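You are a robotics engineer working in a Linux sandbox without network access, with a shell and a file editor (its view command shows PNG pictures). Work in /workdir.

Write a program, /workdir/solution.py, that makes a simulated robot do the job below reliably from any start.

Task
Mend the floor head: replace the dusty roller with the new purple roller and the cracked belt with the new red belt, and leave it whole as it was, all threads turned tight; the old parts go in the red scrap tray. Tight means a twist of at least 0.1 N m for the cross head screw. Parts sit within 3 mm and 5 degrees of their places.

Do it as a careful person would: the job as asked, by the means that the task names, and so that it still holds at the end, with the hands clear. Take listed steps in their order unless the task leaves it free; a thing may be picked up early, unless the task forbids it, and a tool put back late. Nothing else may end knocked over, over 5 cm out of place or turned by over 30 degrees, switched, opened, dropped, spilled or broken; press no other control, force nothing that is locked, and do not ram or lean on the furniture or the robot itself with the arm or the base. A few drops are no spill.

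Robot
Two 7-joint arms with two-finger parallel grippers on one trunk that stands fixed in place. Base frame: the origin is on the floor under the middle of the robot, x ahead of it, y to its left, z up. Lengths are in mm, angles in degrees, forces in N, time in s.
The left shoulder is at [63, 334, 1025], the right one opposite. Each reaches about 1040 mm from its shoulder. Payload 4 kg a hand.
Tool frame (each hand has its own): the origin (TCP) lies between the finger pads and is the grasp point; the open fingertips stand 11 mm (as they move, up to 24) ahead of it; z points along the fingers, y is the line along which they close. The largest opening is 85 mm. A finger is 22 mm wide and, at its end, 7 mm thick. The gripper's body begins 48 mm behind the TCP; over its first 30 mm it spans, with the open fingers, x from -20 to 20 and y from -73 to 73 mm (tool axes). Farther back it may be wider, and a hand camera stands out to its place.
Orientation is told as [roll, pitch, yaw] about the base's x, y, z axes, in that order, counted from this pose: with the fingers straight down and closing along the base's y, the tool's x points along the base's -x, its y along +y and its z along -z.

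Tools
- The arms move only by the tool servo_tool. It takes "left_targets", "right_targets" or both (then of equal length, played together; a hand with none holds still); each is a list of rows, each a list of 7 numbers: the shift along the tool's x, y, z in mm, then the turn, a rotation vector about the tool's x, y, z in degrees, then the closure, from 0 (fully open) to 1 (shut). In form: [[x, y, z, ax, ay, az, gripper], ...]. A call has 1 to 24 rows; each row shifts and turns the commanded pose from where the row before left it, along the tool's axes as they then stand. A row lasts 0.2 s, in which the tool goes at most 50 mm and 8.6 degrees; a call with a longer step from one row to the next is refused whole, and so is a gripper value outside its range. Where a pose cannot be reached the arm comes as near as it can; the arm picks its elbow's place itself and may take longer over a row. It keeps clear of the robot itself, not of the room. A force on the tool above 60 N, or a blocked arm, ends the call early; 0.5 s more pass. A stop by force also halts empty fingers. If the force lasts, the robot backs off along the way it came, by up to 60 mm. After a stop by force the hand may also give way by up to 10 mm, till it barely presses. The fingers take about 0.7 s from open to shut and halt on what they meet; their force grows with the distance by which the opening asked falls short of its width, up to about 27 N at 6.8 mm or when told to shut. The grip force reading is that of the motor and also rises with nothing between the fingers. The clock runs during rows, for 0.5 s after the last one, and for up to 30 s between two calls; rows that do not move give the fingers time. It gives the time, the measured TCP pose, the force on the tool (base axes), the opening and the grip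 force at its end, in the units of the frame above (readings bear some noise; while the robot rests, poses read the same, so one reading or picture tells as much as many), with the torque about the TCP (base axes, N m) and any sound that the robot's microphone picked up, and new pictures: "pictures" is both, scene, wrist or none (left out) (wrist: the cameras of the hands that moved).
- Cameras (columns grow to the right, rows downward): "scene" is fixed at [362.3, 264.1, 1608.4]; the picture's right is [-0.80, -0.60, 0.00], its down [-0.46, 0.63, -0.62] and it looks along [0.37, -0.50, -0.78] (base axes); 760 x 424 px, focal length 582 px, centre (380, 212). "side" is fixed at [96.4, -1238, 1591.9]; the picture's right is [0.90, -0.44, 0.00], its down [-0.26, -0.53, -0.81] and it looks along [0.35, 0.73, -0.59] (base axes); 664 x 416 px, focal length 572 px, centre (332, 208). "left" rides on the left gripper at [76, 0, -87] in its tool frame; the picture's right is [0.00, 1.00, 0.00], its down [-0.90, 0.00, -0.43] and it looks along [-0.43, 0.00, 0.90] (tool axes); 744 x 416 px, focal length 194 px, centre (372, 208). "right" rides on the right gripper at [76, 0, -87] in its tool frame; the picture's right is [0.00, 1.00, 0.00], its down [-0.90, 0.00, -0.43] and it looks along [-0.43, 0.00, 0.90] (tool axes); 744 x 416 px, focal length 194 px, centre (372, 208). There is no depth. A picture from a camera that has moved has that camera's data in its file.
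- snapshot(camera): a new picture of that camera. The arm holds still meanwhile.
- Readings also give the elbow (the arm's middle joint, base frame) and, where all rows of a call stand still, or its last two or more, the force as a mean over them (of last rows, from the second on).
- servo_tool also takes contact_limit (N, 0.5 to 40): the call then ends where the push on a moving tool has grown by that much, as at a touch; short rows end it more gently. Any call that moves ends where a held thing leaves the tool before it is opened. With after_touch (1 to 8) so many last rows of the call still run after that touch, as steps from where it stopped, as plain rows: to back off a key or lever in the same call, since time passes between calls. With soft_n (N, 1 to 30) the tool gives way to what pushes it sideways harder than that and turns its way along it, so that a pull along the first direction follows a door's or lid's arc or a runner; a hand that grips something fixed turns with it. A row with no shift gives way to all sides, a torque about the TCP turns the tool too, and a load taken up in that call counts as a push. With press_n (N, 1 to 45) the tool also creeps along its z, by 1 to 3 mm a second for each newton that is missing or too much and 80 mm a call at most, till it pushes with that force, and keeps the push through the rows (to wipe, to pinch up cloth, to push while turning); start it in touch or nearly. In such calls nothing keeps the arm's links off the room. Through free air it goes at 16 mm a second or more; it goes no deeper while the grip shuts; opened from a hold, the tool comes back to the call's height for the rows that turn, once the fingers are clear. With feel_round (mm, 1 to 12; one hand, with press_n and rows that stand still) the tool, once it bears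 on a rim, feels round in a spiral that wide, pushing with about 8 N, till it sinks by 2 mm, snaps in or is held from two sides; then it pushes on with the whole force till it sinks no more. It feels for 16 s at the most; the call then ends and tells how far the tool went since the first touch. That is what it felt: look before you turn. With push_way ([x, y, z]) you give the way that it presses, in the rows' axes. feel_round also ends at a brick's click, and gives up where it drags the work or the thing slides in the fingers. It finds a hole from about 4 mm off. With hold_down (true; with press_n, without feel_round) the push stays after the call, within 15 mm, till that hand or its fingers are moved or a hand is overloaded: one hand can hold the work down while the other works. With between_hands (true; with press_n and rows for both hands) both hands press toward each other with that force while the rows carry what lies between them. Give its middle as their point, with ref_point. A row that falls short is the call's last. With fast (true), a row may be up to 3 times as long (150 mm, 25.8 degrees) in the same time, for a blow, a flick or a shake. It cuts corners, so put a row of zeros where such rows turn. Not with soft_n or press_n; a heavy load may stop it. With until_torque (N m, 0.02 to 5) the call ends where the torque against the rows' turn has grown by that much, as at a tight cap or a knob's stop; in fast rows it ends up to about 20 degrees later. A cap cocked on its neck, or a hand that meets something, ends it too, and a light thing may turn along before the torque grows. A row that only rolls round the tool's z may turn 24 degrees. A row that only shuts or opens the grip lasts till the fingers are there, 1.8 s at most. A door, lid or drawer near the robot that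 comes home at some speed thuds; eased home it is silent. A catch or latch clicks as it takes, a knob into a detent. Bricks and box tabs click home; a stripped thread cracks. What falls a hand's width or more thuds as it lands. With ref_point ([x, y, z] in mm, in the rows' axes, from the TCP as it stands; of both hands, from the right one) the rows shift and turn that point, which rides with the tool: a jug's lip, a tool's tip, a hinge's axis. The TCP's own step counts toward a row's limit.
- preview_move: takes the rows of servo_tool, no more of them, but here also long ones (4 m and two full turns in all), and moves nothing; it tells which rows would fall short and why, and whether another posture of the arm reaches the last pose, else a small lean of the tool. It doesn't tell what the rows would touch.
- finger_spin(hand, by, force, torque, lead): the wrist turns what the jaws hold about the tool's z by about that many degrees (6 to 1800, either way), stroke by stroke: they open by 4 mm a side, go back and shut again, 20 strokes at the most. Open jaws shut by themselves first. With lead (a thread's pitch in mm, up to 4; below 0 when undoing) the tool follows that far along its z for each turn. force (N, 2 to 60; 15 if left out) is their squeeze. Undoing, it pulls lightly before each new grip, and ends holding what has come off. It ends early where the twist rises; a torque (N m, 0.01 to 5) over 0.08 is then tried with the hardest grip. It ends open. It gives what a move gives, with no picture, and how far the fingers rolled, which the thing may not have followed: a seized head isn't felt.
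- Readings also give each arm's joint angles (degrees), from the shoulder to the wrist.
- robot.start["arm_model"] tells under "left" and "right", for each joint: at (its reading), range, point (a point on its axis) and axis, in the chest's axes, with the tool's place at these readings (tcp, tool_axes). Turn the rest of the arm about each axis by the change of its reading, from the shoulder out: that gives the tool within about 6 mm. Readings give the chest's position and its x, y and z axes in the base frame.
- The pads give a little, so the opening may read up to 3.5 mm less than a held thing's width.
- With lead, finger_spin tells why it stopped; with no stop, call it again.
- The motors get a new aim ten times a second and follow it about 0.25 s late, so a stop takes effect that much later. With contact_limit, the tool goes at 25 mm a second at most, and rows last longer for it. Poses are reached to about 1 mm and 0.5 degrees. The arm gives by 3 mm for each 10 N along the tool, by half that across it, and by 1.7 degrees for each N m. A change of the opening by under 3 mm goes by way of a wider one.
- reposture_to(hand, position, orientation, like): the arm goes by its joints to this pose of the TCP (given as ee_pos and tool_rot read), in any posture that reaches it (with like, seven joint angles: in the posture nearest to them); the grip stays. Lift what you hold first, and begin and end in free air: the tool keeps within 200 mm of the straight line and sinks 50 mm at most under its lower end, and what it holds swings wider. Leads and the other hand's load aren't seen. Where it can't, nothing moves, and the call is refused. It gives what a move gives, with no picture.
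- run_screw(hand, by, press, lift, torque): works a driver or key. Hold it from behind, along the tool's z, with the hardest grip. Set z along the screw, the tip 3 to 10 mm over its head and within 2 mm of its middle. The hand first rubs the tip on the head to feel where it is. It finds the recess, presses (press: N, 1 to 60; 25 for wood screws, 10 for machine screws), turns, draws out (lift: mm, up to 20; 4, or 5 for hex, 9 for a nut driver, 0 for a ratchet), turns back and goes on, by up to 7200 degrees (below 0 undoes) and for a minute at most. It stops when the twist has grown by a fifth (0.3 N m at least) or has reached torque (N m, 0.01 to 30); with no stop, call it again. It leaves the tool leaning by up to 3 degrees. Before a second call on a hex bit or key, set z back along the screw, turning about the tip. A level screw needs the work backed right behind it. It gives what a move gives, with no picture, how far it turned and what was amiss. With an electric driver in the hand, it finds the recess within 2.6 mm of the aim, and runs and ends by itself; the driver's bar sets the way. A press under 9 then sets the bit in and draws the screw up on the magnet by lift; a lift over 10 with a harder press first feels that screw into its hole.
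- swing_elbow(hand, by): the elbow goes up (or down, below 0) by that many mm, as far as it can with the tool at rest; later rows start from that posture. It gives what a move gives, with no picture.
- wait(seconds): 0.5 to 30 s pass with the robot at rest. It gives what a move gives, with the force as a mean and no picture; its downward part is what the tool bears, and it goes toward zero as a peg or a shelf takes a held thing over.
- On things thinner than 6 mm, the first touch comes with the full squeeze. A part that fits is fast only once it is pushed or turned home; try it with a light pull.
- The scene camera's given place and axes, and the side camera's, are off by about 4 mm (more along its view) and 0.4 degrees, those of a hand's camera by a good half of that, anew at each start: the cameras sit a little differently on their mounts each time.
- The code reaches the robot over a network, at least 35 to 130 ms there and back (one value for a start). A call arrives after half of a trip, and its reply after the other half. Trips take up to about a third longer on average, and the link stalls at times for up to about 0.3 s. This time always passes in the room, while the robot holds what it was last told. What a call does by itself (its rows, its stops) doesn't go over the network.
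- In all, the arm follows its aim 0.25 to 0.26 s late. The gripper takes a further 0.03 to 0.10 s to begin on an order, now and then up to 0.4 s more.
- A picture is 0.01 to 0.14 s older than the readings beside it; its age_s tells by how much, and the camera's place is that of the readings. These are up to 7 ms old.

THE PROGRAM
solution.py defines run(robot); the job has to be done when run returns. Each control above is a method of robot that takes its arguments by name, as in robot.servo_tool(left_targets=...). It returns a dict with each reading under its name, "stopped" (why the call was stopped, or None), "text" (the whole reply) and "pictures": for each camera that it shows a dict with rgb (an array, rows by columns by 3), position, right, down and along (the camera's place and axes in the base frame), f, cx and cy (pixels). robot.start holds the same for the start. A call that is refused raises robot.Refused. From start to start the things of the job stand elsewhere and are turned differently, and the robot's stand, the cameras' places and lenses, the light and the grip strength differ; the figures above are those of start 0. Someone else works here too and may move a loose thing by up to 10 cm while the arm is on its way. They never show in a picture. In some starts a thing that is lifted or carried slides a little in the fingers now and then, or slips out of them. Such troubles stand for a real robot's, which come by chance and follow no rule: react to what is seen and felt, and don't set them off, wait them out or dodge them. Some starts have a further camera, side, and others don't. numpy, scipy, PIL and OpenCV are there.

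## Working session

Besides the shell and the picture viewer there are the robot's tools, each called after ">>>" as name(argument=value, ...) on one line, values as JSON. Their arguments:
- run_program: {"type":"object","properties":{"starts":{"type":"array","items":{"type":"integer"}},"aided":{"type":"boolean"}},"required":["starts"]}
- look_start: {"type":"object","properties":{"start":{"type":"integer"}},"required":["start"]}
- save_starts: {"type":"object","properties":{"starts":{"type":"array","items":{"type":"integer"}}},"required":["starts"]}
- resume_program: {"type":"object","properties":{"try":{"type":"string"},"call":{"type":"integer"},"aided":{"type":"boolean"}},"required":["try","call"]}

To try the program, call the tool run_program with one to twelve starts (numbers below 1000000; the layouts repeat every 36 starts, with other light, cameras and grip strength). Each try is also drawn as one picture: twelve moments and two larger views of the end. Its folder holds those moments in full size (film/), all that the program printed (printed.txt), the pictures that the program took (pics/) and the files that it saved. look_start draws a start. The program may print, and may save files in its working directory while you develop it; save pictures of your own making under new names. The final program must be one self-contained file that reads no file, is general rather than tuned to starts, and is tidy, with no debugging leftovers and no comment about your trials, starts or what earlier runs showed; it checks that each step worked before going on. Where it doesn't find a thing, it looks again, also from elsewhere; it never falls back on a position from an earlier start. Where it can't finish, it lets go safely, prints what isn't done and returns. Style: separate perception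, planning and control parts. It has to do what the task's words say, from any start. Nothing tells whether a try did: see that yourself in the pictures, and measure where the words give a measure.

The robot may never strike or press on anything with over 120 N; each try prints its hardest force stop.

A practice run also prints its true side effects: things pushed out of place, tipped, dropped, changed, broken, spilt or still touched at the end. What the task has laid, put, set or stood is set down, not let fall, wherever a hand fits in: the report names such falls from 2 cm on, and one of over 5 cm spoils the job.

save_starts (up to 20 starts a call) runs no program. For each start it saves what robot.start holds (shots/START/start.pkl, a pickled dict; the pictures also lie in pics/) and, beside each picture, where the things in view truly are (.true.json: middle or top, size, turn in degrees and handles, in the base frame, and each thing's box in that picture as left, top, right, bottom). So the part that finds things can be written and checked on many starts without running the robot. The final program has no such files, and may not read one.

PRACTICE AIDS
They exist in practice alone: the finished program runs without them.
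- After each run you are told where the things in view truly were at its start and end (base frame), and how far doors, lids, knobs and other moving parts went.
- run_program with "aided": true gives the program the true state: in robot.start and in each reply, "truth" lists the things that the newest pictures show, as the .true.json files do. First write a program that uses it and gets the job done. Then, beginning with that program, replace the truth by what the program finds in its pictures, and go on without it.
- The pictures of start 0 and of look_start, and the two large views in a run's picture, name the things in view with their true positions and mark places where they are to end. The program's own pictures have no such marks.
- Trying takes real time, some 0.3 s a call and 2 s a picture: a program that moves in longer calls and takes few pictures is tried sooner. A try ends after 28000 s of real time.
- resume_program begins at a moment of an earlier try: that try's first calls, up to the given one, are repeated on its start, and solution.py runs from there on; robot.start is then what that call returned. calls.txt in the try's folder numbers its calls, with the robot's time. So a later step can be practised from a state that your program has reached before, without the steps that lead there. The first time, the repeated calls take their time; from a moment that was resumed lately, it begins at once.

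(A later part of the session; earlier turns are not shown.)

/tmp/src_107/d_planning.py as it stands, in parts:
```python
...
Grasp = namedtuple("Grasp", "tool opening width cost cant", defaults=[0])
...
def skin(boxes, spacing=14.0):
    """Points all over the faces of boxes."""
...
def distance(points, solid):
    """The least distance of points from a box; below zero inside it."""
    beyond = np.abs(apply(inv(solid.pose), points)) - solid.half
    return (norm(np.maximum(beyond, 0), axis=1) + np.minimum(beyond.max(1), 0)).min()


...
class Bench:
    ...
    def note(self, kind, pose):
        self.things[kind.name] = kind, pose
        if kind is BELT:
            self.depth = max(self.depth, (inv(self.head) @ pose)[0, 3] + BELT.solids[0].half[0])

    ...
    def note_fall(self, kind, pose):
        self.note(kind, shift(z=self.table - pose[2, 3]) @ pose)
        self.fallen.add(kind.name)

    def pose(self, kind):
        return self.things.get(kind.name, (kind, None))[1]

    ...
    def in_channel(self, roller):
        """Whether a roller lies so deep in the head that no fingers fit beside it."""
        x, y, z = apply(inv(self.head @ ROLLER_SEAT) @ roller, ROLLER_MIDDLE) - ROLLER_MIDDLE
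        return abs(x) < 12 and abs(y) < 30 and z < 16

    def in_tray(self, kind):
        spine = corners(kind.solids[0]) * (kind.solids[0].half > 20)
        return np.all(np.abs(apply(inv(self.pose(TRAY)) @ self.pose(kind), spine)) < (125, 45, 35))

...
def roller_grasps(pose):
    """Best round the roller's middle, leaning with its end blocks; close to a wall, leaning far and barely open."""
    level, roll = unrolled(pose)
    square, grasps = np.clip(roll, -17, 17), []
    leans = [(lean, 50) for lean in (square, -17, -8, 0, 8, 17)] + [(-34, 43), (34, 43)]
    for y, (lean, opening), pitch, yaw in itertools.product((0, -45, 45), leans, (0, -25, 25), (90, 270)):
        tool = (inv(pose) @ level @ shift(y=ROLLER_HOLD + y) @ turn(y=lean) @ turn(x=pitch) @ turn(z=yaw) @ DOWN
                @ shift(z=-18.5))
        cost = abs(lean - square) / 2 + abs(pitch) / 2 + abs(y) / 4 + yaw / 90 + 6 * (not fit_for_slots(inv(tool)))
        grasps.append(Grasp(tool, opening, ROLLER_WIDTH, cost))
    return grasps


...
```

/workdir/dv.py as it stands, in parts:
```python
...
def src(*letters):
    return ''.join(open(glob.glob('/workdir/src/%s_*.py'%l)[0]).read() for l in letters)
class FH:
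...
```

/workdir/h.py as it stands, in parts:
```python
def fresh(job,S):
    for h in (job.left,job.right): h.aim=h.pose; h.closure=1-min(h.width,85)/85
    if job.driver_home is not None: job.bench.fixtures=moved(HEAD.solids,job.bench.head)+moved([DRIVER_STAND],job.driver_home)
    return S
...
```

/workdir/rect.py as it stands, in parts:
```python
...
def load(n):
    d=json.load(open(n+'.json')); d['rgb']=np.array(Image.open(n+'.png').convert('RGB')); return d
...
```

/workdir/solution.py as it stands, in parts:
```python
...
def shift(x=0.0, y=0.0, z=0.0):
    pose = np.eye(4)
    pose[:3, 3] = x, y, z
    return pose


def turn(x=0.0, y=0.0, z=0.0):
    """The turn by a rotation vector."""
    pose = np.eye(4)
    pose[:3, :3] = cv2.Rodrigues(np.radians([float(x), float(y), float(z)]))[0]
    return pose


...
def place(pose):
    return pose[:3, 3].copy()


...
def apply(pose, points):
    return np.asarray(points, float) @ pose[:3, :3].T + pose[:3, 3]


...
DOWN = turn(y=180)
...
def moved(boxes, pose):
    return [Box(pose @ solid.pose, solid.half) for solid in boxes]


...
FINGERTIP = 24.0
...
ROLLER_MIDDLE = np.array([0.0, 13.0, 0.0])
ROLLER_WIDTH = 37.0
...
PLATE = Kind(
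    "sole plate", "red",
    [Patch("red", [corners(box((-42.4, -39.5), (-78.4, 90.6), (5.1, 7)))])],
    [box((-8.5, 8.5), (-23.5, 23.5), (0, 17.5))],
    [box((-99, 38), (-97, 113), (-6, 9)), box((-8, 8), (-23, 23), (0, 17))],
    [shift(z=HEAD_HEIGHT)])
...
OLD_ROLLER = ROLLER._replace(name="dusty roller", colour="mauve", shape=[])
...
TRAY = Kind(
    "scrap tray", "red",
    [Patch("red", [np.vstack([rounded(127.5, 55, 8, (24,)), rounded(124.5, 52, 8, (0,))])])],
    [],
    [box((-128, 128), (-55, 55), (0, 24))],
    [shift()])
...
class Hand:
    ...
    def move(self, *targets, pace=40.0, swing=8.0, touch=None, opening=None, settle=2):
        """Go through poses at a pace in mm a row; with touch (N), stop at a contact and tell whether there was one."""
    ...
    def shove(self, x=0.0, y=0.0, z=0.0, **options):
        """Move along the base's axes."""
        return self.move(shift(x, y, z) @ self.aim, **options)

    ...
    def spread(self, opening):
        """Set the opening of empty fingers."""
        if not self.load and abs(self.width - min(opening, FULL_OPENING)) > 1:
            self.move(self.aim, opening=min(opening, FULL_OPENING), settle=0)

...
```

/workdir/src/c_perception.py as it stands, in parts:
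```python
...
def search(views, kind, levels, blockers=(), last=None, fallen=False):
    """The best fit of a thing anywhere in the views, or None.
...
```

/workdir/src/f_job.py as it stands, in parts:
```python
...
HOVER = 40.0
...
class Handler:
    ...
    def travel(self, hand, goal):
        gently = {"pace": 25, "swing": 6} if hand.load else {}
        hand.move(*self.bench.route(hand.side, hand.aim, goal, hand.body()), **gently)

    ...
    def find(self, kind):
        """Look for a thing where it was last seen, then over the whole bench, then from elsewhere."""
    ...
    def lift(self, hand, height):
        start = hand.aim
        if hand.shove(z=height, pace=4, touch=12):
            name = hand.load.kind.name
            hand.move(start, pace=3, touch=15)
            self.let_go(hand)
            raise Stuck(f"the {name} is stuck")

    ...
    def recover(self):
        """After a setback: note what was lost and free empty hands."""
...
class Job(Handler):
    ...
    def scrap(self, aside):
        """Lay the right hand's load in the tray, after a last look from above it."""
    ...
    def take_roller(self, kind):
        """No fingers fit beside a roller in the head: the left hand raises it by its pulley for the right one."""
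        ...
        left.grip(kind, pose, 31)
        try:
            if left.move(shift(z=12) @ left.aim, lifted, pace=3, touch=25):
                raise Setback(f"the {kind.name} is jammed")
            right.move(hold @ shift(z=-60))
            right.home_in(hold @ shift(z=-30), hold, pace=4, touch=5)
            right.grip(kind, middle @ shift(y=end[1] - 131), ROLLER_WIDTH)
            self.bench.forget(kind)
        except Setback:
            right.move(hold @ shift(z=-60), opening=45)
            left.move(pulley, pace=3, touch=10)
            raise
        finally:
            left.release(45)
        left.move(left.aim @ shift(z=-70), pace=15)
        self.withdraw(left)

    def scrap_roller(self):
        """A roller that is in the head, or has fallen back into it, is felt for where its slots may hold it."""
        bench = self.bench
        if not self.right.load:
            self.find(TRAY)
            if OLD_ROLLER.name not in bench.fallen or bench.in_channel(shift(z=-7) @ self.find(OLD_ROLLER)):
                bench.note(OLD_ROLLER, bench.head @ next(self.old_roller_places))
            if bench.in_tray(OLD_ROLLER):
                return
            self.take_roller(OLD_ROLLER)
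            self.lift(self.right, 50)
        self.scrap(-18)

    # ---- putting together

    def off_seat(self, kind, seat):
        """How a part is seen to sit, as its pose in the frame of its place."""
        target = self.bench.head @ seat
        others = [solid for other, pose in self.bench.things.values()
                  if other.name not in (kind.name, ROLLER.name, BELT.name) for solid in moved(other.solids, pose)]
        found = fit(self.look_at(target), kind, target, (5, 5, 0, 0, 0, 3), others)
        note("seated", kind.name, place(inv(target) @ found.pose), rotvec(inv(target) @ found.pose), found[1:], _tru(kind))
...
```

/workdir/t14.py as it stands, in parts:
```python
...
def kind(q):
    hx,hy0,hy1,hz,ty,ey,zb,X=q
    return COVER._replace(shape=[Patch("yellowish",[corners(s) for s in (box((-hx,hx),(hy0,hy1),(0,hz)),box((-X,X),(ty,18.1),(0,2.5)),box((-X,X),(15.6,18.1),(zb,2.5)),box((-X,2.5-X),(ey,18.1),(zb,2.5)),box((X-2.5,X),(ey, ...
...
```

```bash
cd /workdir && cat > t33.py <<'E'
import pickle,sys,re
run='runs/110_start'+sys.argv[1]; f=open(run+'/views.pkl','rb'); T=[]
while True:
    try: T.append(pickle.load(f)['truth'])
    except EOFError: break
L=open(run+'/log.txt').read(); L=L[L.index('DROP dusty')-200:L.index('STEP 7')+2500].split('\n'); last={}
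for l in L[1:]:
    m=re.search(r'VIEW (\d+)',l)
    if m:
        for t in T[int(m.group(1))]:
            if t['name'].split()[-1] in('plate','tray') or t['name'].startswith('dusty'):
                s=str([int(x) for x in t['centre']])+' %s %s'%(t['yaw'],t.get('tilt'))
                if last.get(t['name'])!=s: print('   V',m.group(1),t['name'],s); last[t['name']]=s
    elif re.search('touch|SETBACK|DROP|SPOT|stopped|MOVED|STEP',l) or re.search(r' w 3\d\.',l): print(re.sub(r'M \S+ | J .*','',l)[:130])
E
for s in 401 410 426; do echo == $s; python t33.py $s | head -48; done; echo == 427; grep -n "DROP dusty" -A14 runs/110_start427/log.txt | cut -c1-150; sed -n '/def lost_load/,/^$/p;/def grip/,/^$/p;/def play/,/^$/p' src/e_control.py
```

```text
== 401
DROP dusty roller [ 623.6 -478.4  808.3]
SETBACK the DROP of dusty roller
   V 38 grey sole plate [751, -332, 792] -90.0 1
   V 38 dusty roller [639, -446, 744] 2.0 104
   V 38 red scrap tray [659, -621, 732] -90.0 0
SPOT scrap tray [ 658.1 -620.2  719.1] [-0.  -0.  -0.2] | T -90.0
SPOT dusty roller [ 640.3 -445.6  743.3] [-2.1 -2.1 92. ] | T [639, -446, 744] 2.0 104
220 r 7 c 598.2,-450.3,772.5   -8,2.4,-177.5 F -1.4,0.6,0.6 w 50.0 row 5: touch
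SETBACK something is in the way of the dusty roller
SPOT scrap tray [ 658.  -620.2  718.8] [-0.  -0.  -0.2] | T -90.0
SPOT dusty roller [ 643.  -446.4  743.3] [ 2.3  2.5 94.9] | T [639, -446, 744] 2.0 104
245 r 2  649.7,-455.5,758.9   -34,-3.2,-174.5 F 0,0.4,1.7 w 37.3 
246 r 15 c 649.5,-456.9,808.2   -33.9,-3.2,-174.6 F 0.4,-0.1,-2.1 w 37.3 
249 r 24  652.6,-540.8,859.4   2.9,-1,94.8 F -0.2,-0.1,0 w 37.3 
250 r 24  654.9,-629,818.1   -34,0.4,0.6 F 0.2,0.4,-2.4 w 37.3 
251 r 3  654.5,-628.5,797   -33.9,0.3,0.1 F 0.4,0.7,-1.1 w 37.3 
   V 50 grey sole plate [793, -325, 787] -86.0 24
   V 50 dusty roller [664, -639, 781] 176.0 104
254 r 3  654.5,-628.5,797   -34,0.3,0.1 F -0.1,0.5,-1.5 w 37.3 
255 r 19 c 654.7,-628,764.4   -33.9,0.2,0.2 F -0.1,-0.6,-1 w 36.9 row 13: touch
STEP 7 fit the new roller call 257 t 484.9 real 731
   V 51 dusty roller [664, -645, 743] 176.0 133
SPOT new roller [ 551.1 -297.2  742.5] [0.1 0.5 0. ] | T [552, -298, 743] -90.0 0
270 r 2  551.1,-301.4,762.1   0.6,-0.2,90.5 F 0.1,0.3,1.1 w 36.9 
271 r 14 c 550.5,-300.4,807.2   0.6,-0.2,90.5 F 0.4,0.5,-1.1 w 36.9 
273 r 7  646.2,-304.3,840.1   2.5,-0.6,90.6 F 0,-0.1,-0.4 w 36.9 
275 r 4  646.6,-306.5,829.4   1.7,-1.7,90.7 F -0.2,0.6,-1.1 w 36.9 
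276 r 6 c 647.1,-307.2,820   1.7,-1.7,90.7 F 0,0.2,-2.2 w 36.9 
277 r 5 c 646.1,-305.8,812.3   1.7,-1.7,90.7 F 0.5,-0.8,-1.2 w 36.9 
278 r 11 c 646.8,-306.8,808.9   1.7,-1.7,90.8 F 1,0.5,-1.9 w 36.9 row 4: touch
279 r 10 pps 648.1,-307.2,800   1.7,-1.8,90.3 F -0.2,1.3,-1.9 w 36.9 
280 r 8 pps 647.9,-307.2,798   1.3,-1.7,90.3 F 0.4,0.8,2.4 w 36.9 
== 410
DROP dusty roller [ 645.3 -501.3  811.4]
SETBACK the DROP of dusty roller
   V 38 grey sole plate [753, -282, 792] -90.0 1
   V 38 dusty roller [653, -498, 739] -179.0 123
   V 38 red scrap tray [658, -573, 732] -90.0 0
SPOT scrap tray [ 659.  -573.4  718.9] [ 0.  -0.   0.4] | T -90.0
SPOT dusty roller [ 657.7 -499.7  738.9] [ -0.5   0.5 -88.9] | T [653, -498, 739] -179.0 123
222 r 2  653.3,-496.1,757.8   -8.1,0.5,1 F 0.3,1.3,4.5 w 39.5 
223 r 15 c 653.3,-496.9,806.5   -8,0.5,1 F 0.1,0,-1.7 w 39.5 
225 r 6  654.9,-585.3,800   -7.5,0.1,0.1 F -0.1,3.8,-1.8 w 39.5 
   V 44 dusty roller [654, -586, 781] -180.0 121
   V 44 red scrap tray [658, -660, 776] -90.0 2
TRAY MOVED
227 r 7  708,-590,865   -2.2,-2,20.4 F -0.4,0.7,-2.2 w 35.8 
   V 45 dusty roller [703, -593, 840] -159.0 129
   V 45 red scrap tray [714, -641, 732] -90.0 0
229 r 15  705.8,-483,1014.2   -1.9,-2.3,19.9 F 0,0.2,0.2 w 35.8 
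   V 46 dusty roller [701, -486, 989] -159.0 129
SPOT scrap tray [ 715.  -641.5  718.6] [ 0.  -0.   0.2] | T -90.0
231 r 5  721.8,-534.8,1020.4   -5.6,-6.1,20.1 F -0.4,-0.2,-0.5 w 35.8 
   V 47 dusty roller [719, -538, 995] -159.0 126
233 r 10  724.8,-637.7,869.6   -6.1,-5.4,20.3 F 0.8,0,-2.2 w 35.8 
   V 48 dusty roller [722, -642, 844] -159.0 125
SPOT scrap tray [ 715.2 -641.3  718.9] [-0.  -0.   0.3] | T -90.0
236 r 7  710.1,-656.3,799.6   -8.2,-0.1,0.3 F 0.6,-0.2,-1.2 w 35.8 
237 r 19 c 710.3,-656.5,769.9   -8.2,-0.2,0.3 F 0.6,-0.5,-1.2 w 35.8 row 13: touch
STEP 7 fit the new roller call 239 t 443.6 real 740
   V 49 dusty roller [706, -661, 743] 180.0 128
SPOT new roller [ 553.3 -248.7  742.2] [-0.1  0.5 -0. ] | T [552, -248, 743] -90.0 0
252 r 2  552.9,-253.4,761.9   0.6,0.2,89.9 F -0.2,0.3,-0.8 w 36.6 
253 r 14 c 553.7,-253.4,806.5   0.5,0.2,89.9 F 0,0.5,-1.1 w 36.6 
255 r 7  649,-259.7,837.5   1.4,0,89.9 F 1.1,-0.5,-1.1 w 36.6 
257 r 4  649.3,-259.5,827.2   0.9,-0.5,89.9 F -0.3,-0.2,-1.3 w 36.6 
258 r 6 c 648.4,-256.9,818.5   0.9,-0.5,89.9 F -0.5,1.2,-0.6 w 36.6 
259 r 5 c 647.9,-258.1,812.3   0.9,-0.5,89.9 F 0.5,0.3,-0.4 w 36.6 
260 r 11 c 648,-258.8,807   1,-0.5,89.8 F -0.8,-0.2,-0.7 w 36.6 row 4: touch
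261 r 10 pps 648,-259.2,802.4   1.3,-0.6,89.9 F -4.5,0.4,0.9 w 36.6 
262 r 10 pps 648.3,-259.3,798.4   2.5,-0.8,89.9 F -3.3,-0.5,2.1 w 36.6 
263 r 8 pps 648.1,-259.3,798.3   2.2,-0.8,89.9 F -0.4,0.6,3.2 w 36.6 
== 426
DROP dusty roller [ 644.8 -620.2  822.3]
SETBACK the DROP of dusty roller
   V 38 grey sole plate [751, -332, 792] -90.0 1
   V 38 dusty roller [631, -545, 739] -179.0 146
   V 38 red scrap tray [659, -621, 732] -90.0 0
SPOT scrap tray [ 658.4 -621.2  719.1] [   0.    -0.  -179.7] | T -90.0
SPOT dusty roller [ 633.3 -545.5  738.5] [  0.5  -0.5 -88.8] | T [631, -545, 739] -179.0 146
SPOT dusty roller [ 635.  -545.6  739. ] [ -0.4   0.4 -88.1] | T [631, -545, 739] -179.0 146
229 r 2  631.4,-542.4,758   -8.1,0.1,2.2 F 0,0.9,2.8 w 39.3 
230 r 15 c 632.1,-541.6,806.3   -8,0.1,2.2 F -0.3,0.9,-2.7 w 38.9 
232 r 8  655.6,-635.3,802.5   -7.7,-0.2,0.4 F 1.2,2.2,-4 w 39.6 
   V 48 dusty roller [656, -636, 783] -180.0 150
   V 48 red scrap tray [682, -709, 779] -90.0 3
TRAY MOVED
   V 49 dusty roller [706, -627, 844] -166.0 142
   V 49 red scrap tray [751, -690, 831] -76.0 5
236 r 15  705.9,-528.8,1015.7   -2.1,-2.5,20 F 0.5,-0.5,-2.7 w 39.7 
   V 50 dusty roller [707, -528, 996] -160.0 143
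   V 50 red scrap tray [755, -587, 985] -70.0 5
SPOT scrap tray None | T -70.0
238 r 5  639.8,-501.5,1008.5   -0.5,-6.3,5.3 F -0.3,0,-3.2 w 39.7 
   V 51 dusty roller [642, -500, 989] -175.0 141
   V 51 red scrap tray [675, -569, 977] -84.0 8
240 r 8  638.8,-278.4,1007.6   -1.2,-6,10.2 F -0.8,0.5,-2 w 39.7 
   V 52 dusty roller [641, -277, 988] -170.0 142
   V 52 red scrap tray [679, -344, 977] -79.0 8
242 r 8  620.3,-68.8,1007.4   -1.9,-5.7,20.1 F 0.2,0.7,-2.3 w 39.5 
   V 53 dusty roller [622, -67, 988] -160.0 143
   V 53 red scrap tray [671, -127, 978] -70.0 7
SPOT scrap tray None | T -70.0
244 r 4  558.8,-28.8,1005.7   -3,-5.3,30.3 F -0.5,1.2,-2.4 w 39.5 
   V 54 dusty roller [561, -27, 986] -150.0 144
   V 54 red scrap tray [619, -77, 978] -59.0 6
246 r 8  699,-197,1009.9   -2.1,-5.7,20.3 F -0.6,0.5,-2.5 w 39.5 
   V 55 dusty roller [701, -195, 990] -160.0 143
   V 55 red scrap tray [750, -255, 982] -69.0 7
248 r 8  698,-417.1,1009.4   -0.9,-6.2,10.4 F -0.1,0.4,-3.1 w 39.5 
   V 56 dusty roller [700, -415, 990] -170.0 142
   V 56 red scrap tray [738, -482, 980] -79.0 7
250 r 9  560,-618.6,1009.3   -0.4,-6.2,5.1 F 0.5,0.2,-2 w 39.5 
   V 57 dusty roller [563, -617, 990] -175.0 142
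   V 57 red scrap tray [595, -687, 979] -84.0 8
SPOT scrap tray None | T -84.0
SETBACK the scrap tray is not to be seen
252 r 0 s 560.3,-618.4,1009.3   -0.4,-6.2,5.2 F -0.1,0.3,-2.1 w 39.5 
255 r 12  654.9,-634.7,800.5   -7.7,-0.2,0.5 F 0.7,0.7,-2.9 w 39.5 
   V 58 dusty roller [655, -636, 781] -179.0 150
   V 58 red scrap tray [680, -709, 776] -89.0 3
== 427
259:DROP dusty roller [ 647.3 -265.7  829.6]
260-232 r 1  647.3,-259.9,850.6   0.5,-13.8,90.3 F 0.1,0.9,0.1 M 0.01,0,0.01 w 0.2  J 4,48,10,70,-23,64,-76
261-SETBACK the DROP of dusty roller
262-233 r 0 s 647.3,-259.9,850.6   0.5,-13.8,90.3 F -0.5,-0.6,0.8 M -0.02,-0.02,0 w 0.2  J 4,48,10,70,-23,64,-76
263-234 r 1  647.3,-259.9,850.6   0.5,-13.8,90.3 F -0.1,0.1,-0.5 M 0.02,-0.02,0.01 w 7.7  J 4,48,10,70,-23,64,-76
264-235 r 12 c 648,-272.2,899.6   0.5,-13.8,90.3 F 0.2,-0.5,-0.2 M 0.04,-0.02,-0.01 w 7.7  J 3,45,11,67,-22,70,-77
265-236 l 3  428.2,397.2,1048.9   -0.1,0,90 F 0.4,-0.1,-0.2 M 0,-0.01,0 w 44.9  J 2,9,15,95,-2,74,103
266-237 r 13  707,-481.3,867.7   -1.7,-2,20.3 F 0.6,-0.4,0.4 M -0.01,-0.03,-0.01 w 7.7  J -1,57,32,50,-27,75,-133
267-238 r 1  707,-481.3,867.8   -1.7,-2,20.3 F 0.9,0.3,-1 M 0.01,0,0.02 w 85.0  J -1,57,32,50,-27,74,-133
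268-239 VIEW 42 right
269-240 r 5  708,-587.6,867.2   -2.1,-1.6,20.4 F -0.2,0.2,-0.7 M 0.02,-0.02,-0.04 w 85.0  J -13,63,31,36,-27,81,-128
270-241 VIEW 43 right
271-SPOT scrap tray [ 659.7 -570.2  719.3] [-0.  -0.   0.1] | T -90.0
272-242 r 13  687.6,-154.2,866.8   -0.8,-2.6,29 F -0.6,-0.5,0.6 M -0.03,-0.01,0.02 w 85.0  J 27,55,30,55,-26,72,-152
273-243 VIEW 44 right
    def lost_load(self):
        return self.load is not None and self.width < 0.5 * self.load.width

    def play(self, poses, **options):
        """Run up to 24 rows; tell whether they were ended early."""
        start = self.aim
        reply = self.link.act("servo_tool", **self.rows(poses), **options)
        stopped, text = bool(reply["stopped"]), reply["text"]
        if "on the row's line" in text:
            line = [pose for a, b in zip([start] + poses, poses) for pose in [a] + steps(a, b, 0.2, 0.2)]
            self.aim = min(line, key=lambda pose: np.hypot(*apart(pose, self.pose)))
        elif stopped or "out of reach" in text or "press_n" in options:
            self.aim, self.strained = self.pose, "press_n" in options
        elif self.strained:
            self.aim, self.strained = self.pose, False
        else:
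            self.aim = poses[-1]
        if self.load and ("left the tool" in text or self.lost_load):
            raise Setback(f"the {self.load.kind.name} slipped out of the fingers")
        if "out of reach" in text:
            raise FellShort(f"the {self.side} arm fell short of a pose")
        if stopped and not options:
            raise Setback(f"the {self.side} arm was stopped ({reply['stopped']})")
        return stopped

    def grip(self, kind, pose, width):
        """Shut the fingers on a thing of a known width."""
        self.move(self.aim, opening=0, settle=1)
        if not -min(3.5, width / 2) < self.width - width < 3.5:
            raise Setback(f"the fingers missed the {kind.name}")
        self.load = Load(kind, inv(self.pose) @ pose, self.width)
```

```bash
cd /workdir && for s in 427 403; do echo == $s; sed -n '/STEP 6/,/DROP dusty/p' runs/110_start$s/log.txt | grep -v "VIEW\|SPOT" | sed 's/ J .*//; s/M [^ ]* //' | cut -c1-150 | head -48; done; sed -n '/STEP 6/,/DROP dusty/p' runs/110_start422/log.txt | grep -v "VIEW\|SPOT" | sed 's/ J .*//; s/M [^ ]* //' | cut -c1-150 | head -20
```

```text
== 427
STEP 6 scrap the dusty roller call 173 t 325.5 real 530
174 r 24  706,-481.1,865.5   -1.8,-2.1,20.2 F 0.3,-0.5,-0.4 w 16.2 
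175 r 1  706.5,-481.2,865.6   -1.8,-2.1,20.2 F 0.4,0.5,0.4 w 85.4 
177 r 5  707.2,-588.3,867.1   -2.3,-1.6,20.2 F 0,0.6,0 w 85.4 
179 r 1  707.2,-588,867.3   -2.4,-1.6,20.2 F 0.2,-0.8,0.5 w 45.3 
180 r 13  645.5,-318.1,880.8   0.5,-13.7,90.1 F 0.5,-0.6,0.2 w 45.3 
181 l 1  430.1,399.8,1049.3   0.1,0.2,89.9 F -0.2,1,-0.2 w 42.3 
182 l 17  645.5,-102.9,823.2   0.1,34.9,89.8 F -0.2,0.6,-0.5 w 42.3 
183 l 9 c 647.8,-125,796   0.2,34.9,89.8 F -0.2,1,0.3 w 42.3 
184 l 8 c 646.9,-140.2,774.6   0.2,34.9,89.8 F -0.4,-0.1,0.1 w 42.3 
185 l 2  647,-140.2,774.8   0.2,34.9,89.9 F -0.4,1,0.4 w 30.8 
186 l 21 c 646.9,-143.4,823.1   0.2,34.9,89.9 F 0.9,1.1,1 w 0.0 row 19 (left hand): the held thing left the tool; the commanded pose is now the measur
SETBACK the dusty roller slipped out of the fingers
187 r 4  645.1,-273.3,861   0.5,-13.7,90.1 F 0.6,0.2,1.1 w 45.3 
188 l 19 c 647.7,-140.3,796.9   0.1,35.2,89.8 F -0.6,0.7,1.8 w 0.0 row 13 (left hand): touch
SETBACK the dusty roller slipped out of the fingers
189 l 1  647.5,-141.2,795.8   0.1,35.2,89.8 F 0.3,0.1,-0.1 w 45.1 
190 r 0 s 645.2,-273.4,861.1   0.5,-13.7,90.1 F 0.3,-0.9,0.9 w 45.3 
191 l 12 c 648.3,-111.6,837.3   0,35.2,89.8 F 0.6,0,-0.1 w 45.1 
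192 r 12 c 645.6,-285.6,909.8   0.5,-13.7,90.1 F 0.6,0.3,0.7 w 45.3 
193 l 17  429.3,399,1050.7   -0.1,0,90 F -0.8,-0.5,-0.3 w 45.1 
194 r 13  704.9,-480.4,865.1   -1.8,-2,20.5 F 0.1,-0.2,0.6 w 45.3 
195 r 1  704.9,-480.4,865.1   -1.8,-2,20.5 F -0.2,0.3,0 w 84.9 
197 r 5  706.5,-585,865.1   -2.2,-1.7,20.1 F 0.2,-0.9,-0.2 w 84.9 
199 r 1  706.4,-585.2,865   -2.2,-1.7,20.1 F 0.7,0.1,0.5 w 45.1 
200 r 13  645.1,-318.3,879.7   0.5,-13.8,90.2 F -0.1,0.3,0.3 w 45.1 
201 l 1  429.2,399.2,1050.7   -0.1,0,90 F 0.1,-0.3,-0.3 w 42.4 
202 l 17  647.1,-106.4,851.1   -0.2,34.9,89.8 F 0.2,0.6,-0.1 w 42.4 
203 l 9 c 646.5,-124.8,827   -0.2,34.9,89.8 F 1,0.2,0.4 w 42.4 
204 l 9 c 646.6,-141.8,803.2   -0.2,34.9,89.8 F -0.1,-0.2,-0.2 w 42.4 
205 l 2  646.5,-141.9,803.2   -0.3,34.9,89.8 F -0.2,-0.4,-0.8 w 0.2 
SETBACK the fingers missed the dusty roller
206 r 0 s 644.8,-318.2,879.7   0.6,-13.8,90.2 F -0.3,-0.2,-0.6 w 45.1 
207 l 1  646.6,-141.9,803.2   -0.3,34.9,89.8 F -0.3,0.4,0.2 w 8.1 
208 l 12 c 646.5,-114,844.1   -0.3,34.9,89.8 F -0.2,0.2,0.1 w 8.1 
209 r 12 c 645.8,-330.7,929.3   0.5,-13.8,90.2 F 0.1,-0.6,-0.2 w 45.1 
210 l 17  429,398.6,1051.4   -0.3,0.2,90.1 F -0.6,0.8,0.2 w 8.1 
211 r 13  705.4,-481.4,865   -1.8,-1.7,20.6 F -0.1,0.4,-0.3 w 45.1 
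212 r 1  705.3,-481.5,864.9   -1.8,-1.7,20.1 F -0.3,-0.9,-0.5 w 85.1 
214 r 5  706.7,-586,865.2   -2.3,-1.4,20.5 F 0.2,0.3,0.3 w 85.1 
216 r 1  706.7,-586,865.1   -2.3,-1.4,20.4 F 0.3,0,-0.5 w 44.9 
217 r 13  644.2,-317.9,880.4   0.4,-13.8,90.3 F 0.6,0,0.2 w 44.9 
218 l 1  429,398.5,1051.3   -0.3,0.2,90.1 F 0.3,-0.9,-0.8 w 41.7 
219 l 17  645.4,-102.6,822.1   -0.1,35.1,90.1 F 0.6,-0.1,0 w 41.7 
220 l 9 c 647.8,-125.4,798.5   -0.1,35.1,90.1 F -0.8,0,-0.2 w 41.7 
221 l 9 c 647.2,-139.7,773.1   -0.1,35.1,90.1 F -0.1,0.3,-0.5 w 41.7 
222 l 2  647.3,-139.6,773.4   -0.1,35.1,90.1 F 0.3,0.8,0.1 w 30.9 
223 l 21 c 647.7,-143.7,827.3   -0.1,35.1,90 F -0.1,-0.8,-0.6 w 29.9 
== 403
STEP 6 scrap the dusty roller call 173 t 334.1 real 558
174 r 24  705.6,-481.2,866.1   -1.5,-2.3,20.3 F 1.4,0.1,-0.9 w 16.0 
175 r 1  705.6,-481.1,865.9   -1.5,-2.3,20.3 F 0.2,0.1,0.7 w 85.2 
177 r 5  707.3,-588.2,865.3   -2.1,-2.2,20.2 F 0.1,0.2,0.4 w 85.2 
179 r 1  707.5,-587.9,865.5   -2.1,-2.2,20.2 F 0,0,0.9 w 44.9 
180 r 13  646.8,-320.3,882.2   -0.1,-14,90.2 F 0.5,0.5,-0.1 w 44.9 
181 l 1  428.6,398.4,1049.8   -0.1,-0.1,90 F 0.8,0.7,0.6 w 42.2 
182 l 17  646.4,-104.8,819.5   0,34.9,90 F -0.3,0.4,-0.3 w 42.2 
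183 l 8 c 647,-122.7,798.8   0,34.9,90 F -0.2,0.5,0.4 w 42.2 
184 l 9 c 646.4,-139.5,773   0,34.9,90.1 F -0.8,0.2,-0.2 w 42.2 
185 l 2  646.5,-139.5,773.2   0,34.9,90.1 F 0,0.5,0.7 w 30.8 
186 l 21 c 645.8,-143.9,826.9   0,34.9,90.1 F 0,-0.2,-0.1 w 0.0 row 21 (left hand): the held thing left the tool; the commanded pose is now the measur
SETBACK the dusty roller slipped out of the fingers
187 r 4  647.1,-275.1,863   0,-14,90.2 F 0.8,0.6,-0.2 w 44.9 
188 l 20 c 645.9,-142,798.5   -0.1,35,90 F -0.2,-0.3,3 w 0.0 row 14 (left hand): touch
SETBACK the dusty roller slipped out of the fingers
189 l 1  645.1,-141.4,796.7   0,35.1,89.9 F 0.3,-0.7,0.6 w 44.6 
190 r 0 s 647.2,-275.2,863.1   -0.1,-14,90.2 F 0.4,0.3,0 w 44.9 
191 l 12 c 645.5,-112.3,836.8   0,35.1,89.9 F 0.6,-0.2,0.1 w 44.6 
192 r 13 c 646.7,-287.6,911.3   -0.1,-14,90.2 F 0.3,-0.2,-0.4 w 44.9 
193 l 17  428.1,398.7,1047.7   -0.2,0.1,89.9 F 0.3,-0.2,0.1 w 44.6 
194 r 13  706.3,-483.1,865.9   -1.8,-2.4,20.4 F -0.4,0.6,0.3 w 44.9 
195 r 1  706.3,-483.2,866.2   -1.8,-2.4,20 F 0.6,-0.2,-0.1 w 84.9 
197 r 5  707.2,-588.9,864.7   -2,-2.3,20 F -0.5,-0.6,-0.2 w 84.9 
199 r 1  707.3,-588.8,864.8   -2,-2.3,20 F -0.4,-0.3,-0.4 w 44.9 
200 r 13  646.4,-319.1,882.8   -0.1,-13.9,90 F 0.2,-0.3,0.6 w 44.9 
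201 l 1  428.2,398.6,1047.5   -0.2,0.1,89.9 F 0.1,0.6,0 w 42.0 
202 l 17  647.4,-106.6,849.2   0.1,35.1,89.9 F -0.1,-0.9,-1.4 w 42.0 
203 l 9 c 645.3,-124,827.5   0.1,35.1,89.9 F 0.2,-0.8,0.2 w 42.0 
204 l 9 c 646.7,-142,802.2   0.1,35.1,89.9 F -0.4,-0.3,-0.6 w 42.0 
205 l 2  646.8,-141.8,802.2   0.1,35.1,89.9 F 0.2,0.4,0.5 w 0.0 
SETBACK the fingers missed the dusty roller
206 r 0 s 646.4,-319.3,882.7   -0.1,-13.9,89.9 F 0.3,0.9,0.1 w 44.9 
207 l 1  646.7,-141.8,802.2   0.1,35.1,89.9 F 0.8,-0.1,0.8 w 8.0 
208 l 12 c 646.1,-113.1,843.2   0.1,35.1,89.9 F 0,0.5,0.2 w 8.0 
209 r 13 c 647.2,-331.5,930   -0.1,-13.9,90 F 0,0,-0.2 w 44.9 
210 l 17  427.1,399.3,1049.8   0,0,90 F -0.6,0.4,-0.5 w 8.0 
211 r 13  705.6,-482.3,865.2   -1.8,-2.5,20.3 F 0.2,0.5,-0.6 w 44.9 
212 r 1  705.5,-482.2,865.3   -1.8,-2.5,20.3 F -0.4,0.1,0.8 w 84.9 
214 r 5  707.1,-588.7,863.9   -2.3,-2.3,20.1 F 0.7,0.9,-0.8 w 84.9 
216 r 1  707.1,-588.7,863.9   -2.3,-2.3,20.1 F -0.3,1,-0.1 w 45.3 
217 r 13  646.7,-318.6,881.2   -0.1,-14.3,90.2 F -0.1,-0.9,-0.1 w 45.3 
218 l 1  427.3,399.2,1049.7   0,0,90 F -0.1,0.7,0.1 w 41.9 
219 l 17  646.8,-105.6,822.5   0,35.1,90.2 F -0.7,-0.2,0 w 41.9 
220 l 9 c 646.3,-122.4,797.4   0,35.1,90.1 F 0.1,0.6,-0.1 w 41.9 
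221 l 9 c 645.5,-138.8,773.6   0,35,90.2 F 0.2,0,1 w 41.9 
222 l 2  646.3,-138.4,774   0,35.1,90.2 F 1.8,-0.2,-0.6 w 31.2 
223 l 21 c 645.9,-142.9,826.8   0,34.9,90.1 F 0,0.8,-0.2 w 31.2 
STEP 6 scrap the dusty roller call 173 t 332.2 real 531
174 r 24  706.2,-480.2,865.6   -1.4,-2.4,19.7 F -0.3,-0.4,-0.1 w 16.1 
175 r 1  706.2,-480.3,865.6   -1.4,-2.4,19.7 F 0.5,0.2,-0.3 w 84.8 
177 r 5  708,-586.2,863.7   -1.7,-2,19.8 F 0,0.2,-0.1 w 84.8 
179 r 1  707.9,-586.4,863.7   -1.7,-2,19.8 F -1.2,0.6,-0.1 w 44.8 
180 r 13  646.8,-318.4,882.2   0.2,-14.3,89.9 F -0.5,0.8,0.4 w 44.8 
181 l 1  427.7,401.5,1050.6   0,-0.3,89.5 F 1.9,0.2,0.3 w 42.1 
182 l 17  641.2,-103.6,818.9   -0.1,34.6,89.6 F 0.5,-0.6,-0.2 w 42.1 
183 l 8 c 647.4,-121.5,799.5   -0.1,34.6,89.6 F 0.9,1,0.9 w 42.1 
184 l 9 c 645.7,-138.5,773.7   -0.1,34.6,89.6 F 0.1,-0.8,0.3 w 42.1 
185 l 2  646.5,-138,774.2   -0.2,34.7,89.6 F 1.9,0.5,0.6 w 30.5 
186 l 21 c 646.4,-142.7,827.1   -0.2,34.8,89.6 F -0.2,0.3,-0.4 w 30.5 
187 r 4  647.3,-273.9,864.2   0.3,-14.3,89.8 F -0.1,0.7,0.2 w 44.8 
188 r 9 c 648.3,-265.7,833.2   0.3,-14.3,89.8 F 0.4,-0.1,0 w 44.8 
189 r 9 c 647.6,-258.7,803.9   0.2,-14.3,89.8 F 0.4,0.2,1 w 44.8 
190 r 2  647.1,-258.3,804.7   0.4,-14.2,89.9 F -1.6,-0.9,3.1 w 36.8 
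191 l 1  646.4,-142.6,827.2   -0.2,34.7,89.6 F 0.1,0.3,-1.2 w 44.7 
192 l 7  646.2,-102.5,885   -0.2,34.6,89.6 F -0.6,0.1,0.9 w 44.7 
193 l 17  432.6,400.4,1054.9   0,-0.1,89.5 F -0.7,-1.1,0.2 w 44.7 
194 r 14  647.3,-259.7,845.6   0.3,-14.3,89.9 F 0.3,0.3,0.1 w 45.7 
```

```bash
cd /workdir && sed -n '/^def skin/,/^$/p;/def clearance/,/^$/p;/def plate_would_bar_belt/,/^$/p;/def route/,/^$/p' src/d_planning.py; sed -n '/def shove/,/^$/p;/def move/,/^$/p;/def spread/,/^$/p;/def release/,/^$/p' src/e_control.py; cat runs/09*/log.txt runs/10*/log.txt runs/110*/log.txt 2>/dev/null | grep -E "^[0-9]+ r 2  .* w (3[3-9]|40)\.[0-9] " | sed -E 's/.* w ([0-9.]+) .*/\1/' | awk '{printf "%.1f\n", int($1*2)/2}' | sort | uniq -c | tr '\n' ';'; for s in 401 410 426; do grep -A1 "^DROP" runs/110_start$s/log.txt | tail -1 | cut -c1-60; done
```

```text
def skin(boxes, spacing=14.0):
    """Points all over the faces of boxes."""
    points = []
    for solid in boxes:
        axes = [np.linspace(-1, 1, 2 + int(2 * half / spacing)) for half in solid.half]
        grid = np.stack(np.meshgrid(*axes), -1).reshape(-1, 3)
        points.append(apply(solid.pose, grid[np.abs(grid).max(1) == 1] * solid.half))
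    return np.concatenate(points)

    def clearance(self, points, without=None):
        return min(distance(points, solid) for solid in self.solids(without) + [self.backdrop()])

    def route(self, side, start, goal, body):
        """Poses that lead up, across and down to a goal, no higher than the things on the way call for."""
        points, routes = skin(body, 25), []
        for height, detour in itertools.product(range(60, 340, 20), (False, True)):
            stops = [raised(side, end, self.table + height) for end in (start, goal)]
            if detour:
                _, y, z = (place(stops[0]) + place(stops[1])) / 2
                stops[1:1] = [shift(self.head[0, 3] - 70, y, z) @ attitude(end) for end in stops]
            tools = stops[:1] + [tool for a, b in zip(stops, stops[1:]) for tool in steps(a, b, 20, 10)]
            swept = np.concatenate([apply(tool, points) for tool in tools])
            gaps = [distance(swept, solid) for solid in self.solids() + [self.backdrop()]]
            gaps = np.array([*gaps, swept[:, 2].min() - self.table - CLUTTER_HEIGHT])
            risk = np.maximum(12 - gaps, 0).sum() + 3 * np.maximum(5 - gaps, 0).sum()
            risk += 12 * max(overreach(side, tool) for tool in tools)
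            routes.append((risk + height / 40 + detour / 4, stops + [goal]))
            if not risk:
                break
        return min(routes, key=lambda route: route[0])[1]

    def plate_would_bar_belt(self):
        """Whether the sole plate, once it is moved back, stands in the way of the best grasps of the new belt."""
        pose, plate = self.pose(BELT), moved(PLATE.solids, self.head @ PLATE_REST)[0]
        return any(distance(approach(pose @ grasp.tool, grasp.opening), plate) < 12
                   for grasp in self.ranked(BELT, pose, belt_grasps(pose))[:3])

    def move(self, *targets, pace=40.0, swing=8.0, touch=None, opening=None, settle=2):
        """Go through poses at a pace in mm a row; with touch (N), stop at a contact and tell whether there was one."""
        if opening is not None:
            self.closure = 1 - opening / FULL_OPENING
        poses = self.path(targets, pace, swing)
        poses += [poses[-1]] * settle
        options = {"contact_limit": touch} if touch else {}
        return any(self.play(poses[i:i + 24], **options) for i in range(0, len(poses), 24))

    def shove(self, x=0.0, y=0.0, z=0.0, **options):
        """Move along the base's axes."""
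        return self.move(shift(x, y, z) @ self.aim, **options)

    def spread(self, opening):
        """Set the opening of empty fingers."""
        if not self.load and abs(self.width - min(opening, FULL_OPENING)) > 1:
            self.move(self.aim, opening=min(opening, FULL_OPENING), settle=0)

    def release(self, opening):
        self.load = None
        self.spread(opening)

      1 34.0;      2 34.5;      1 35.0;      8 36.0;     66 36.5;     21 37.0;      1 39.0;      2 39.5;197 r 1  615,-473.6,828.2   -4,-2.6,150.1 F 0.2,-0.6,0.7 M 0
198 r 1  655.6,-496.9,829.5   3.6,-1.6,25.1 F -0.2,0,-0.2 M 
197 r 1  655.1,-620.3,841.4   0,-0.3,5.7 F 0.3,0.5,0.6 M -0.
```

```bash
cd /workdir && cp -r src /tmp/src_110 && python - <<'E'
def rep(f,a,b):
    p='/workdir/src/'+f; s=open(p).read(); assert s.count(a)==1,(f,a,s.count(a)); open(p,'w').write(s.replace(a,b))
rep('d_planning.py','''    def in_tray(self, kind):''','''    def under_plate(self, kind, pose):
        """Whether a thing would strike the sole plate if it were lifted straight up."""
        plate = moved(PLATE.solids, self.pose(PLATE))[0]
        return distance(skin(moved(kind.solids, shift(z=40) @ pose), 5), plate) < 5

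    def sweep_from_tray(self, roller):
        """From where to where shut fingers push a roller away from the tray's side; nothing if it lies clear."""
        tray = self.pose(TRAY) @ turn(z=0 if self.pose(TRAY)[0, 0] > 0 else 180)
        x, y, z = apply(inv(tray) @ roller, ROLLER_MIDDLE)
        stops = (abs(y) - 34, 72) if abs(x) < 140 and 60 < abs(y) < 87 and z < 28 else ()
        return [tray @ shift(x, np.sign(y) * aside, 29) @ DOWN @ shift(z=-FINGERTIP) for aside in stops]

    def in_tray(self, kind):''')
rep('d_planning.py','Grasp(tool, opening, ROLLER_WIDTH, cost)','Grasp(tool, opening, ROLLER_WIDTH - 2, cost)')
s=open('/workdir/src/f_job.py').read(); a=s.index('    def scrap_roller'); b=s.index('    # ---- putting together')
s=s[:a]+'''    def find_old_roller(self):
        """Unless the dusty roller is seen outside the head, it is felt for where the head's slots may hold it."""
        bench = self.bench
        with suppress(Setback):
            if OLD_ROLLER.name in bench.fallen and not bench.in_channel(shift(z=-7) @ self.find(OLD_ROLLER)):
                return
        bench.note(OLD_ROLLER, bench.head @ next(self.old_roller_places))

    def roll_off_tray(self):
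        """Make room for a finger between the dusty roller and the tray, which would else be pinched along."""
        hand, sweep = self.right, self.bench.sweep_from_tray(self.bench.pose(OLD_ROLLER))
        if sweep:
            hand.spread(0)
            self.travel(hand, shift(z=HOVER) @ sweep[0])
            hand.move(sweep[0], pace=4, touch=2)
            hand.shove(*place(sweep[1]) - place(sweep[0]), pace=2, touch=5)
            hand.shove(z=HOVER)
            self.find(OLD_ROLLER)

    def scrap_roller(self):
        hand = self.right
        if not hand.load:
            self.find(TRAY)
            self.find_old_roller()
            if self.bench.in_tray(OLD_ROLLER):
                return
            self.roll_off_tray()
            self.take_roller(OLD_ROLLER)
            if self.bench.under_plate(OLD_ROLLER, hand.load_pose):
                hand.shove(y=-18, z=12, pace=3, touch=12)
            self.lift(hand, 50)
        self.scrap(-18)

'''+s[b:]
open('/workdir/src/f_job.py','w').write(s)
rep('f_job.py','''        except Setback:
            right.move(hold @ shift(z=-60), opening=45)
            left.move(pulley, pace=3, touch=10)
            raise
''','''        except Setback:
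            self.bench.fallen.add(kind.name)
            right.move(hold @ shift(z=-60), opening=45)
            if not left.lost_load:
                left.move(pulley, pace=3, touch=10)
            raise
''')
E
cat >> h.py <<'E'

def afterdrop(job,S):
    fresh(job,S); job.bench.note_fall(OLD_ROLLER,job.right.pose); next(job.old_roller_places); job.recover(); return S
E
python final.py && python chk.py | grep -v "in top"; awk 'length>120' solution.py; cp solution.py /tmp/solution_111.py; python mk.py 14 7 110_start410:6:7:afterdrop 110_start401:6:7:afterdrop 110_start426:6:7:afterdrop; for s in 401 410 426; do grep -E "^ *19[78] " runs/110_start$s/calls.txt | cut -c1-60; done
```

```text
unknown attrs set()
resume 110_start410 call 174 t 327.7
resume 110_start401 call 173 t 326.6
resume 110_start426 call 173 t 337.1
197 381.6 s servo_tool
198 383.2 s wait
197 380.1 s servo_tool
198 381.2 s servo_tool
197 392.8 s servo_tool
198 394.4 s wait
/workdir/mk.py:6: DeprecationWarning: Pickle, copy, and deepcopy support will be removed from itertools in Python 3.14.
  r,first,last,hook=(x+':').split(':')[:4]; d=glob.glob(f'runs/{r}')[0] if glob.glob(f'runs/{r}') else glob.glob(f'runs/{r}*')[0]; b=open(f'{d}/state{first}.pkl','rb').read(); n=pickle.loads(b)['n']
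```

```bash
cd /workdir && sed -i '/^_STATES=/{s/(327.7,/(381.2,/;s/(326.6,/(383.2,/;s/(337.1,/(392.8,/}' solution.py && grep -o "([0-9.]*, 6, 7" solution.py
```

```text
(381.2, 6, 7
(383.2, 6, 7
(392.8, 6, 7
```

>>> resume_program(try="110_start410", call=198, aided=true)

```text
start 410: the program ran to its end; ended at 449 s after 47 calls; force stops 0; side effects: none; picture: runs/111_start410/film.png
truly, at the start (base frame, mm): purple roller middle [552.0, -248.0, 743.0], turned -90.0 degrees; red belt middle [627.0, -402.0, 733.0], turned -84.0 degrees; yellow belt cover middle [685.0, -146.0, 767.0], turned -90.0 degrees; grey sole plate middle [685.0, -263.0, 786.0], turned -90.0 degrees; dusty roller middle [647.0, -253.0, 760.0], turned -90.0 degrees; scrap top [658.0, -570.0, 724.0], turned -90.0 degrees; electric cross screwdriver middle [829.0, -460.0, 879.0], turned -90.0 degrees; red scrap tray middle [658.0, -570.0, 732.0], turned -90.0 degrees; way bar (green end pushed in: it drives in; red: o middle [834.0, -460.0, 828.0], slid to -5.0 (shut -5.0, open 5.0); address label middle [713.0, 250.0, 795.0], turned -90.0 degrees; yellow bristle strip middle [610.0, -725.0, 785.0], turned -90.0 degrees; electric cross screwdriver shaft middle [828.0, -460.0, 775.0], turned to 0.0 degrees (shut 0.0, open 360.0); green bristle strip middle [660.0, -725.0, 785.0], turned -90.0 degrees; leaflet middle [894.0, -168.0, 868.0], turned -87.0 degrees
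truly, at the end (base frame, mm): purple roller middle [552.0, -248.0, 743.0], turned -90.0 degrees; red belt middle [627.0, -402.0, 733.0], turned -84.0 degrees; yellow belt cover middle [644.0, -42.0, 747.0], turned -90.0 degrees; grey sole plate middle [753.0, -282.0, 792.0], turned -90.0 degrees; cross head screw middle [760.0, -373.0, 787.0], turned -7.0 degrees; cross head screw middle [808.0, -224.0, 788.0], turned -18.0 degrees; cross head screw middle [808.0, -359.0, 788.0], turned -56.0 degrees; dusty roller middle [654.0, -591.0, 742.0], turned 180.0 degrees; cracked belt middle [657.0, -550.0, 737.0], turned -90.0 degrees; scrap top [658.0, -573.0, 724.0], turned -90.0 degrees; red scrap tray middle [658.0, -573.0, 732.0], turned -90.0 degrees; green bristle strip middle [660.0, -725.0, 785.0], turned -90.0 degrees; yellow bristle strip middle [610.0, -725.0, 785.0], turned -90.0 degrees; green bristle strip middle [710.0, -725.0, 785.0], turned -90.0 degrees; yellow bristle strip middle [760.0, -725.0, 785.0], turned -90.0 degrees; electric cross screwdriver shaft middle [828.0, -461.0, 775.0], turned to 11434.8 degrees (shut 0.0, open 360.0)
truly, parts that move: way bar (green end pushed in: it drives in; red: o slides from -5 (shut) to 5 (open) mm: -5 at the start, -5 to -5 on the way, -5 at the end; electric cross screwdriver shaft turns from 0 (shut) to 360 (open) degrees: 0 at the start, 0 to 11434.8 on the way, 11434.8 at the end; blue mailer right front ear turns from 90 (shut) to 0 (open) degrees: -0 at the start, -0 to -0 on the way, -0 at the end; blue mailer right wall top turns from 90 (shut) to 0 (open) degrees: 0 at the start, 0 to 0 on the way, 0 at the end; blue mailer right inner wall turns from 90 (shut) to 0 (open) degrees: 0 at the start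, 0 to 0 on the way, 0 at the end; blue mailer right outer wall turns from 90 (shut) to 0 (open) degrees: -0 at the start, -0 to -0 on the way, -0 at the end; blue mailer front wall turns from 90 (shut) to 0 (open) degrees: 0 at the start, 0 to 0 on the way, 0 at the end; blue mailer right back ear turns from 90 (shut) to 0 (open) degrees: 0 at the start, 0 to 0 on the way, 0 at the end
ok 0
```

```bash
cd /workdir; d=$(ls -dt runs/* | head -1); echo $d; grep -v "VIEW\|w 8[45]\." $d/log.txt | sed 's/ J .*//; s/M [^ ]* //' | cut -c1-130 | tail -40
```

```text
runs/111_start410
175 r 0 s 655.9,-497,829.4   3.6,-1.6,25.1 F -0.4,1,0 w 0.1 
176 r 12 c 656,-500,878.4   3.5,-1.6,25.1 F 0.1,-0.4,-0.9 w 0.1 
177 l 3  428.4,399.8,1051.3   -0.1,0,90.1 F -0.1,0.7,0.7 w 44.7 
STEP 6 scrap the dusty roller call 177 t 386.9 real 4
178 r 4  705.4,-481.5,864.8   -2,-2.3,20.1 F -0.1,0.8,-0.7 w 0.1 
SPOT scrap tray [ 658.9 -573.4  718.9] [ 0.  -0.   0.4] | T -90.0
SPOT dusty roller [ 656.6 -499.8  738.2] [  0.2  -0.2 -88.7] | T [653, -498, 739] -179.0 123
191 r 1  769.7,-454.5,971.1   -4.5,-6.9,20.1 F 0.5,0.3,0 w 0.4 
192 r 8  656,-532.5,813.2   0,-0.2,0.2 F -0.1,-1,0.6 w 0.4 
193 r 12 c 657,-533.8,771.7   0,-0.1,0.2 F 0.2,-0.4,-0.2 w 0.4 
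194 r 19 c 655.5,-508,772.9   -0.4,-0.3,0 F -0.6,-0.2,0 w 0.4 row 18: touch
195 r 3  655.6,-508.5,812.8   -0.3,-0.3,0 F 0.1,-0.3,-0.2 w 0.4 
196 r 6  688.4,-391.8,867   -1.9,-2.9,19.8 F -0.8,-0.5,0.6 w 0.4 
SPOT dusty roller [ 657.5 -489.3  739. ] [ -0.1   0.1 -91. ] | T [653, -489, 738] 179.0 124
206 r 1  757.2,-456.5,922.9   -4.8,-6.9,19.8 F -0.6,-0.8,0.6 w 50.3 
207 r 6  651.1,-488.8,833.9   -0.3,-0.1,-1.5 F 0.1,0.2,0.5 w 50.3 
208 r 8 c 654.7,-488.7,801.4   -0.2,-0.1,-1.5 F -1,-0.4,0.6 w 50.3 
209 r 5 c 653.7,-489.5,784.6   -0.3,-0.1,-1.5 F 0.1,-0.2,-0.5 w 50.3 
210 r 7 c 653.8,-489.2,764.7   -0.3,-0.1,-1.5 F -0.3,-0.1,2.1 w 50.3 row 7: touch
211 r 1  654,-489.5,765.5   -0.3,-0.1,-1.5 F -0.8,0,0.5 w 50.3 
212 r 2  654.1,-489.4,765.8   -0.2,-0.1,-1.5 F 1,0.2,1 w 34.2 
213 r 15 c 653.9,-488.7,814.7   -0.3,-0.1,-1.5 F 0.4,-0.2,-0.5 w 34.2 
215 r 9  655.6,-591.4,809.4   -0.4,-0.1,-0.3 F 0,0.2,-1.4 w 34.2 
218 r 3  655.7,-591.4,809.4   -0.4,-0.1,-0.4 F -0.2,0.2,-0.6 w 34.2 
219 r 19 c 655.5,-590.8,770   -0.5,-0.1,-0.4 F 0.8,-0.2,0.2 w 34.2 row 15: touch
220 r 1  655.5,-590.8,770   -0.5,-0.1,-0.4 F -0.2,-0.7,0.8 w 41.3 
221 r 6  654.7,-590.7,815   -0.5,-0.1,-0.4 F -0.2,-1.2,0.4 w 41.3 
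END real 77
```

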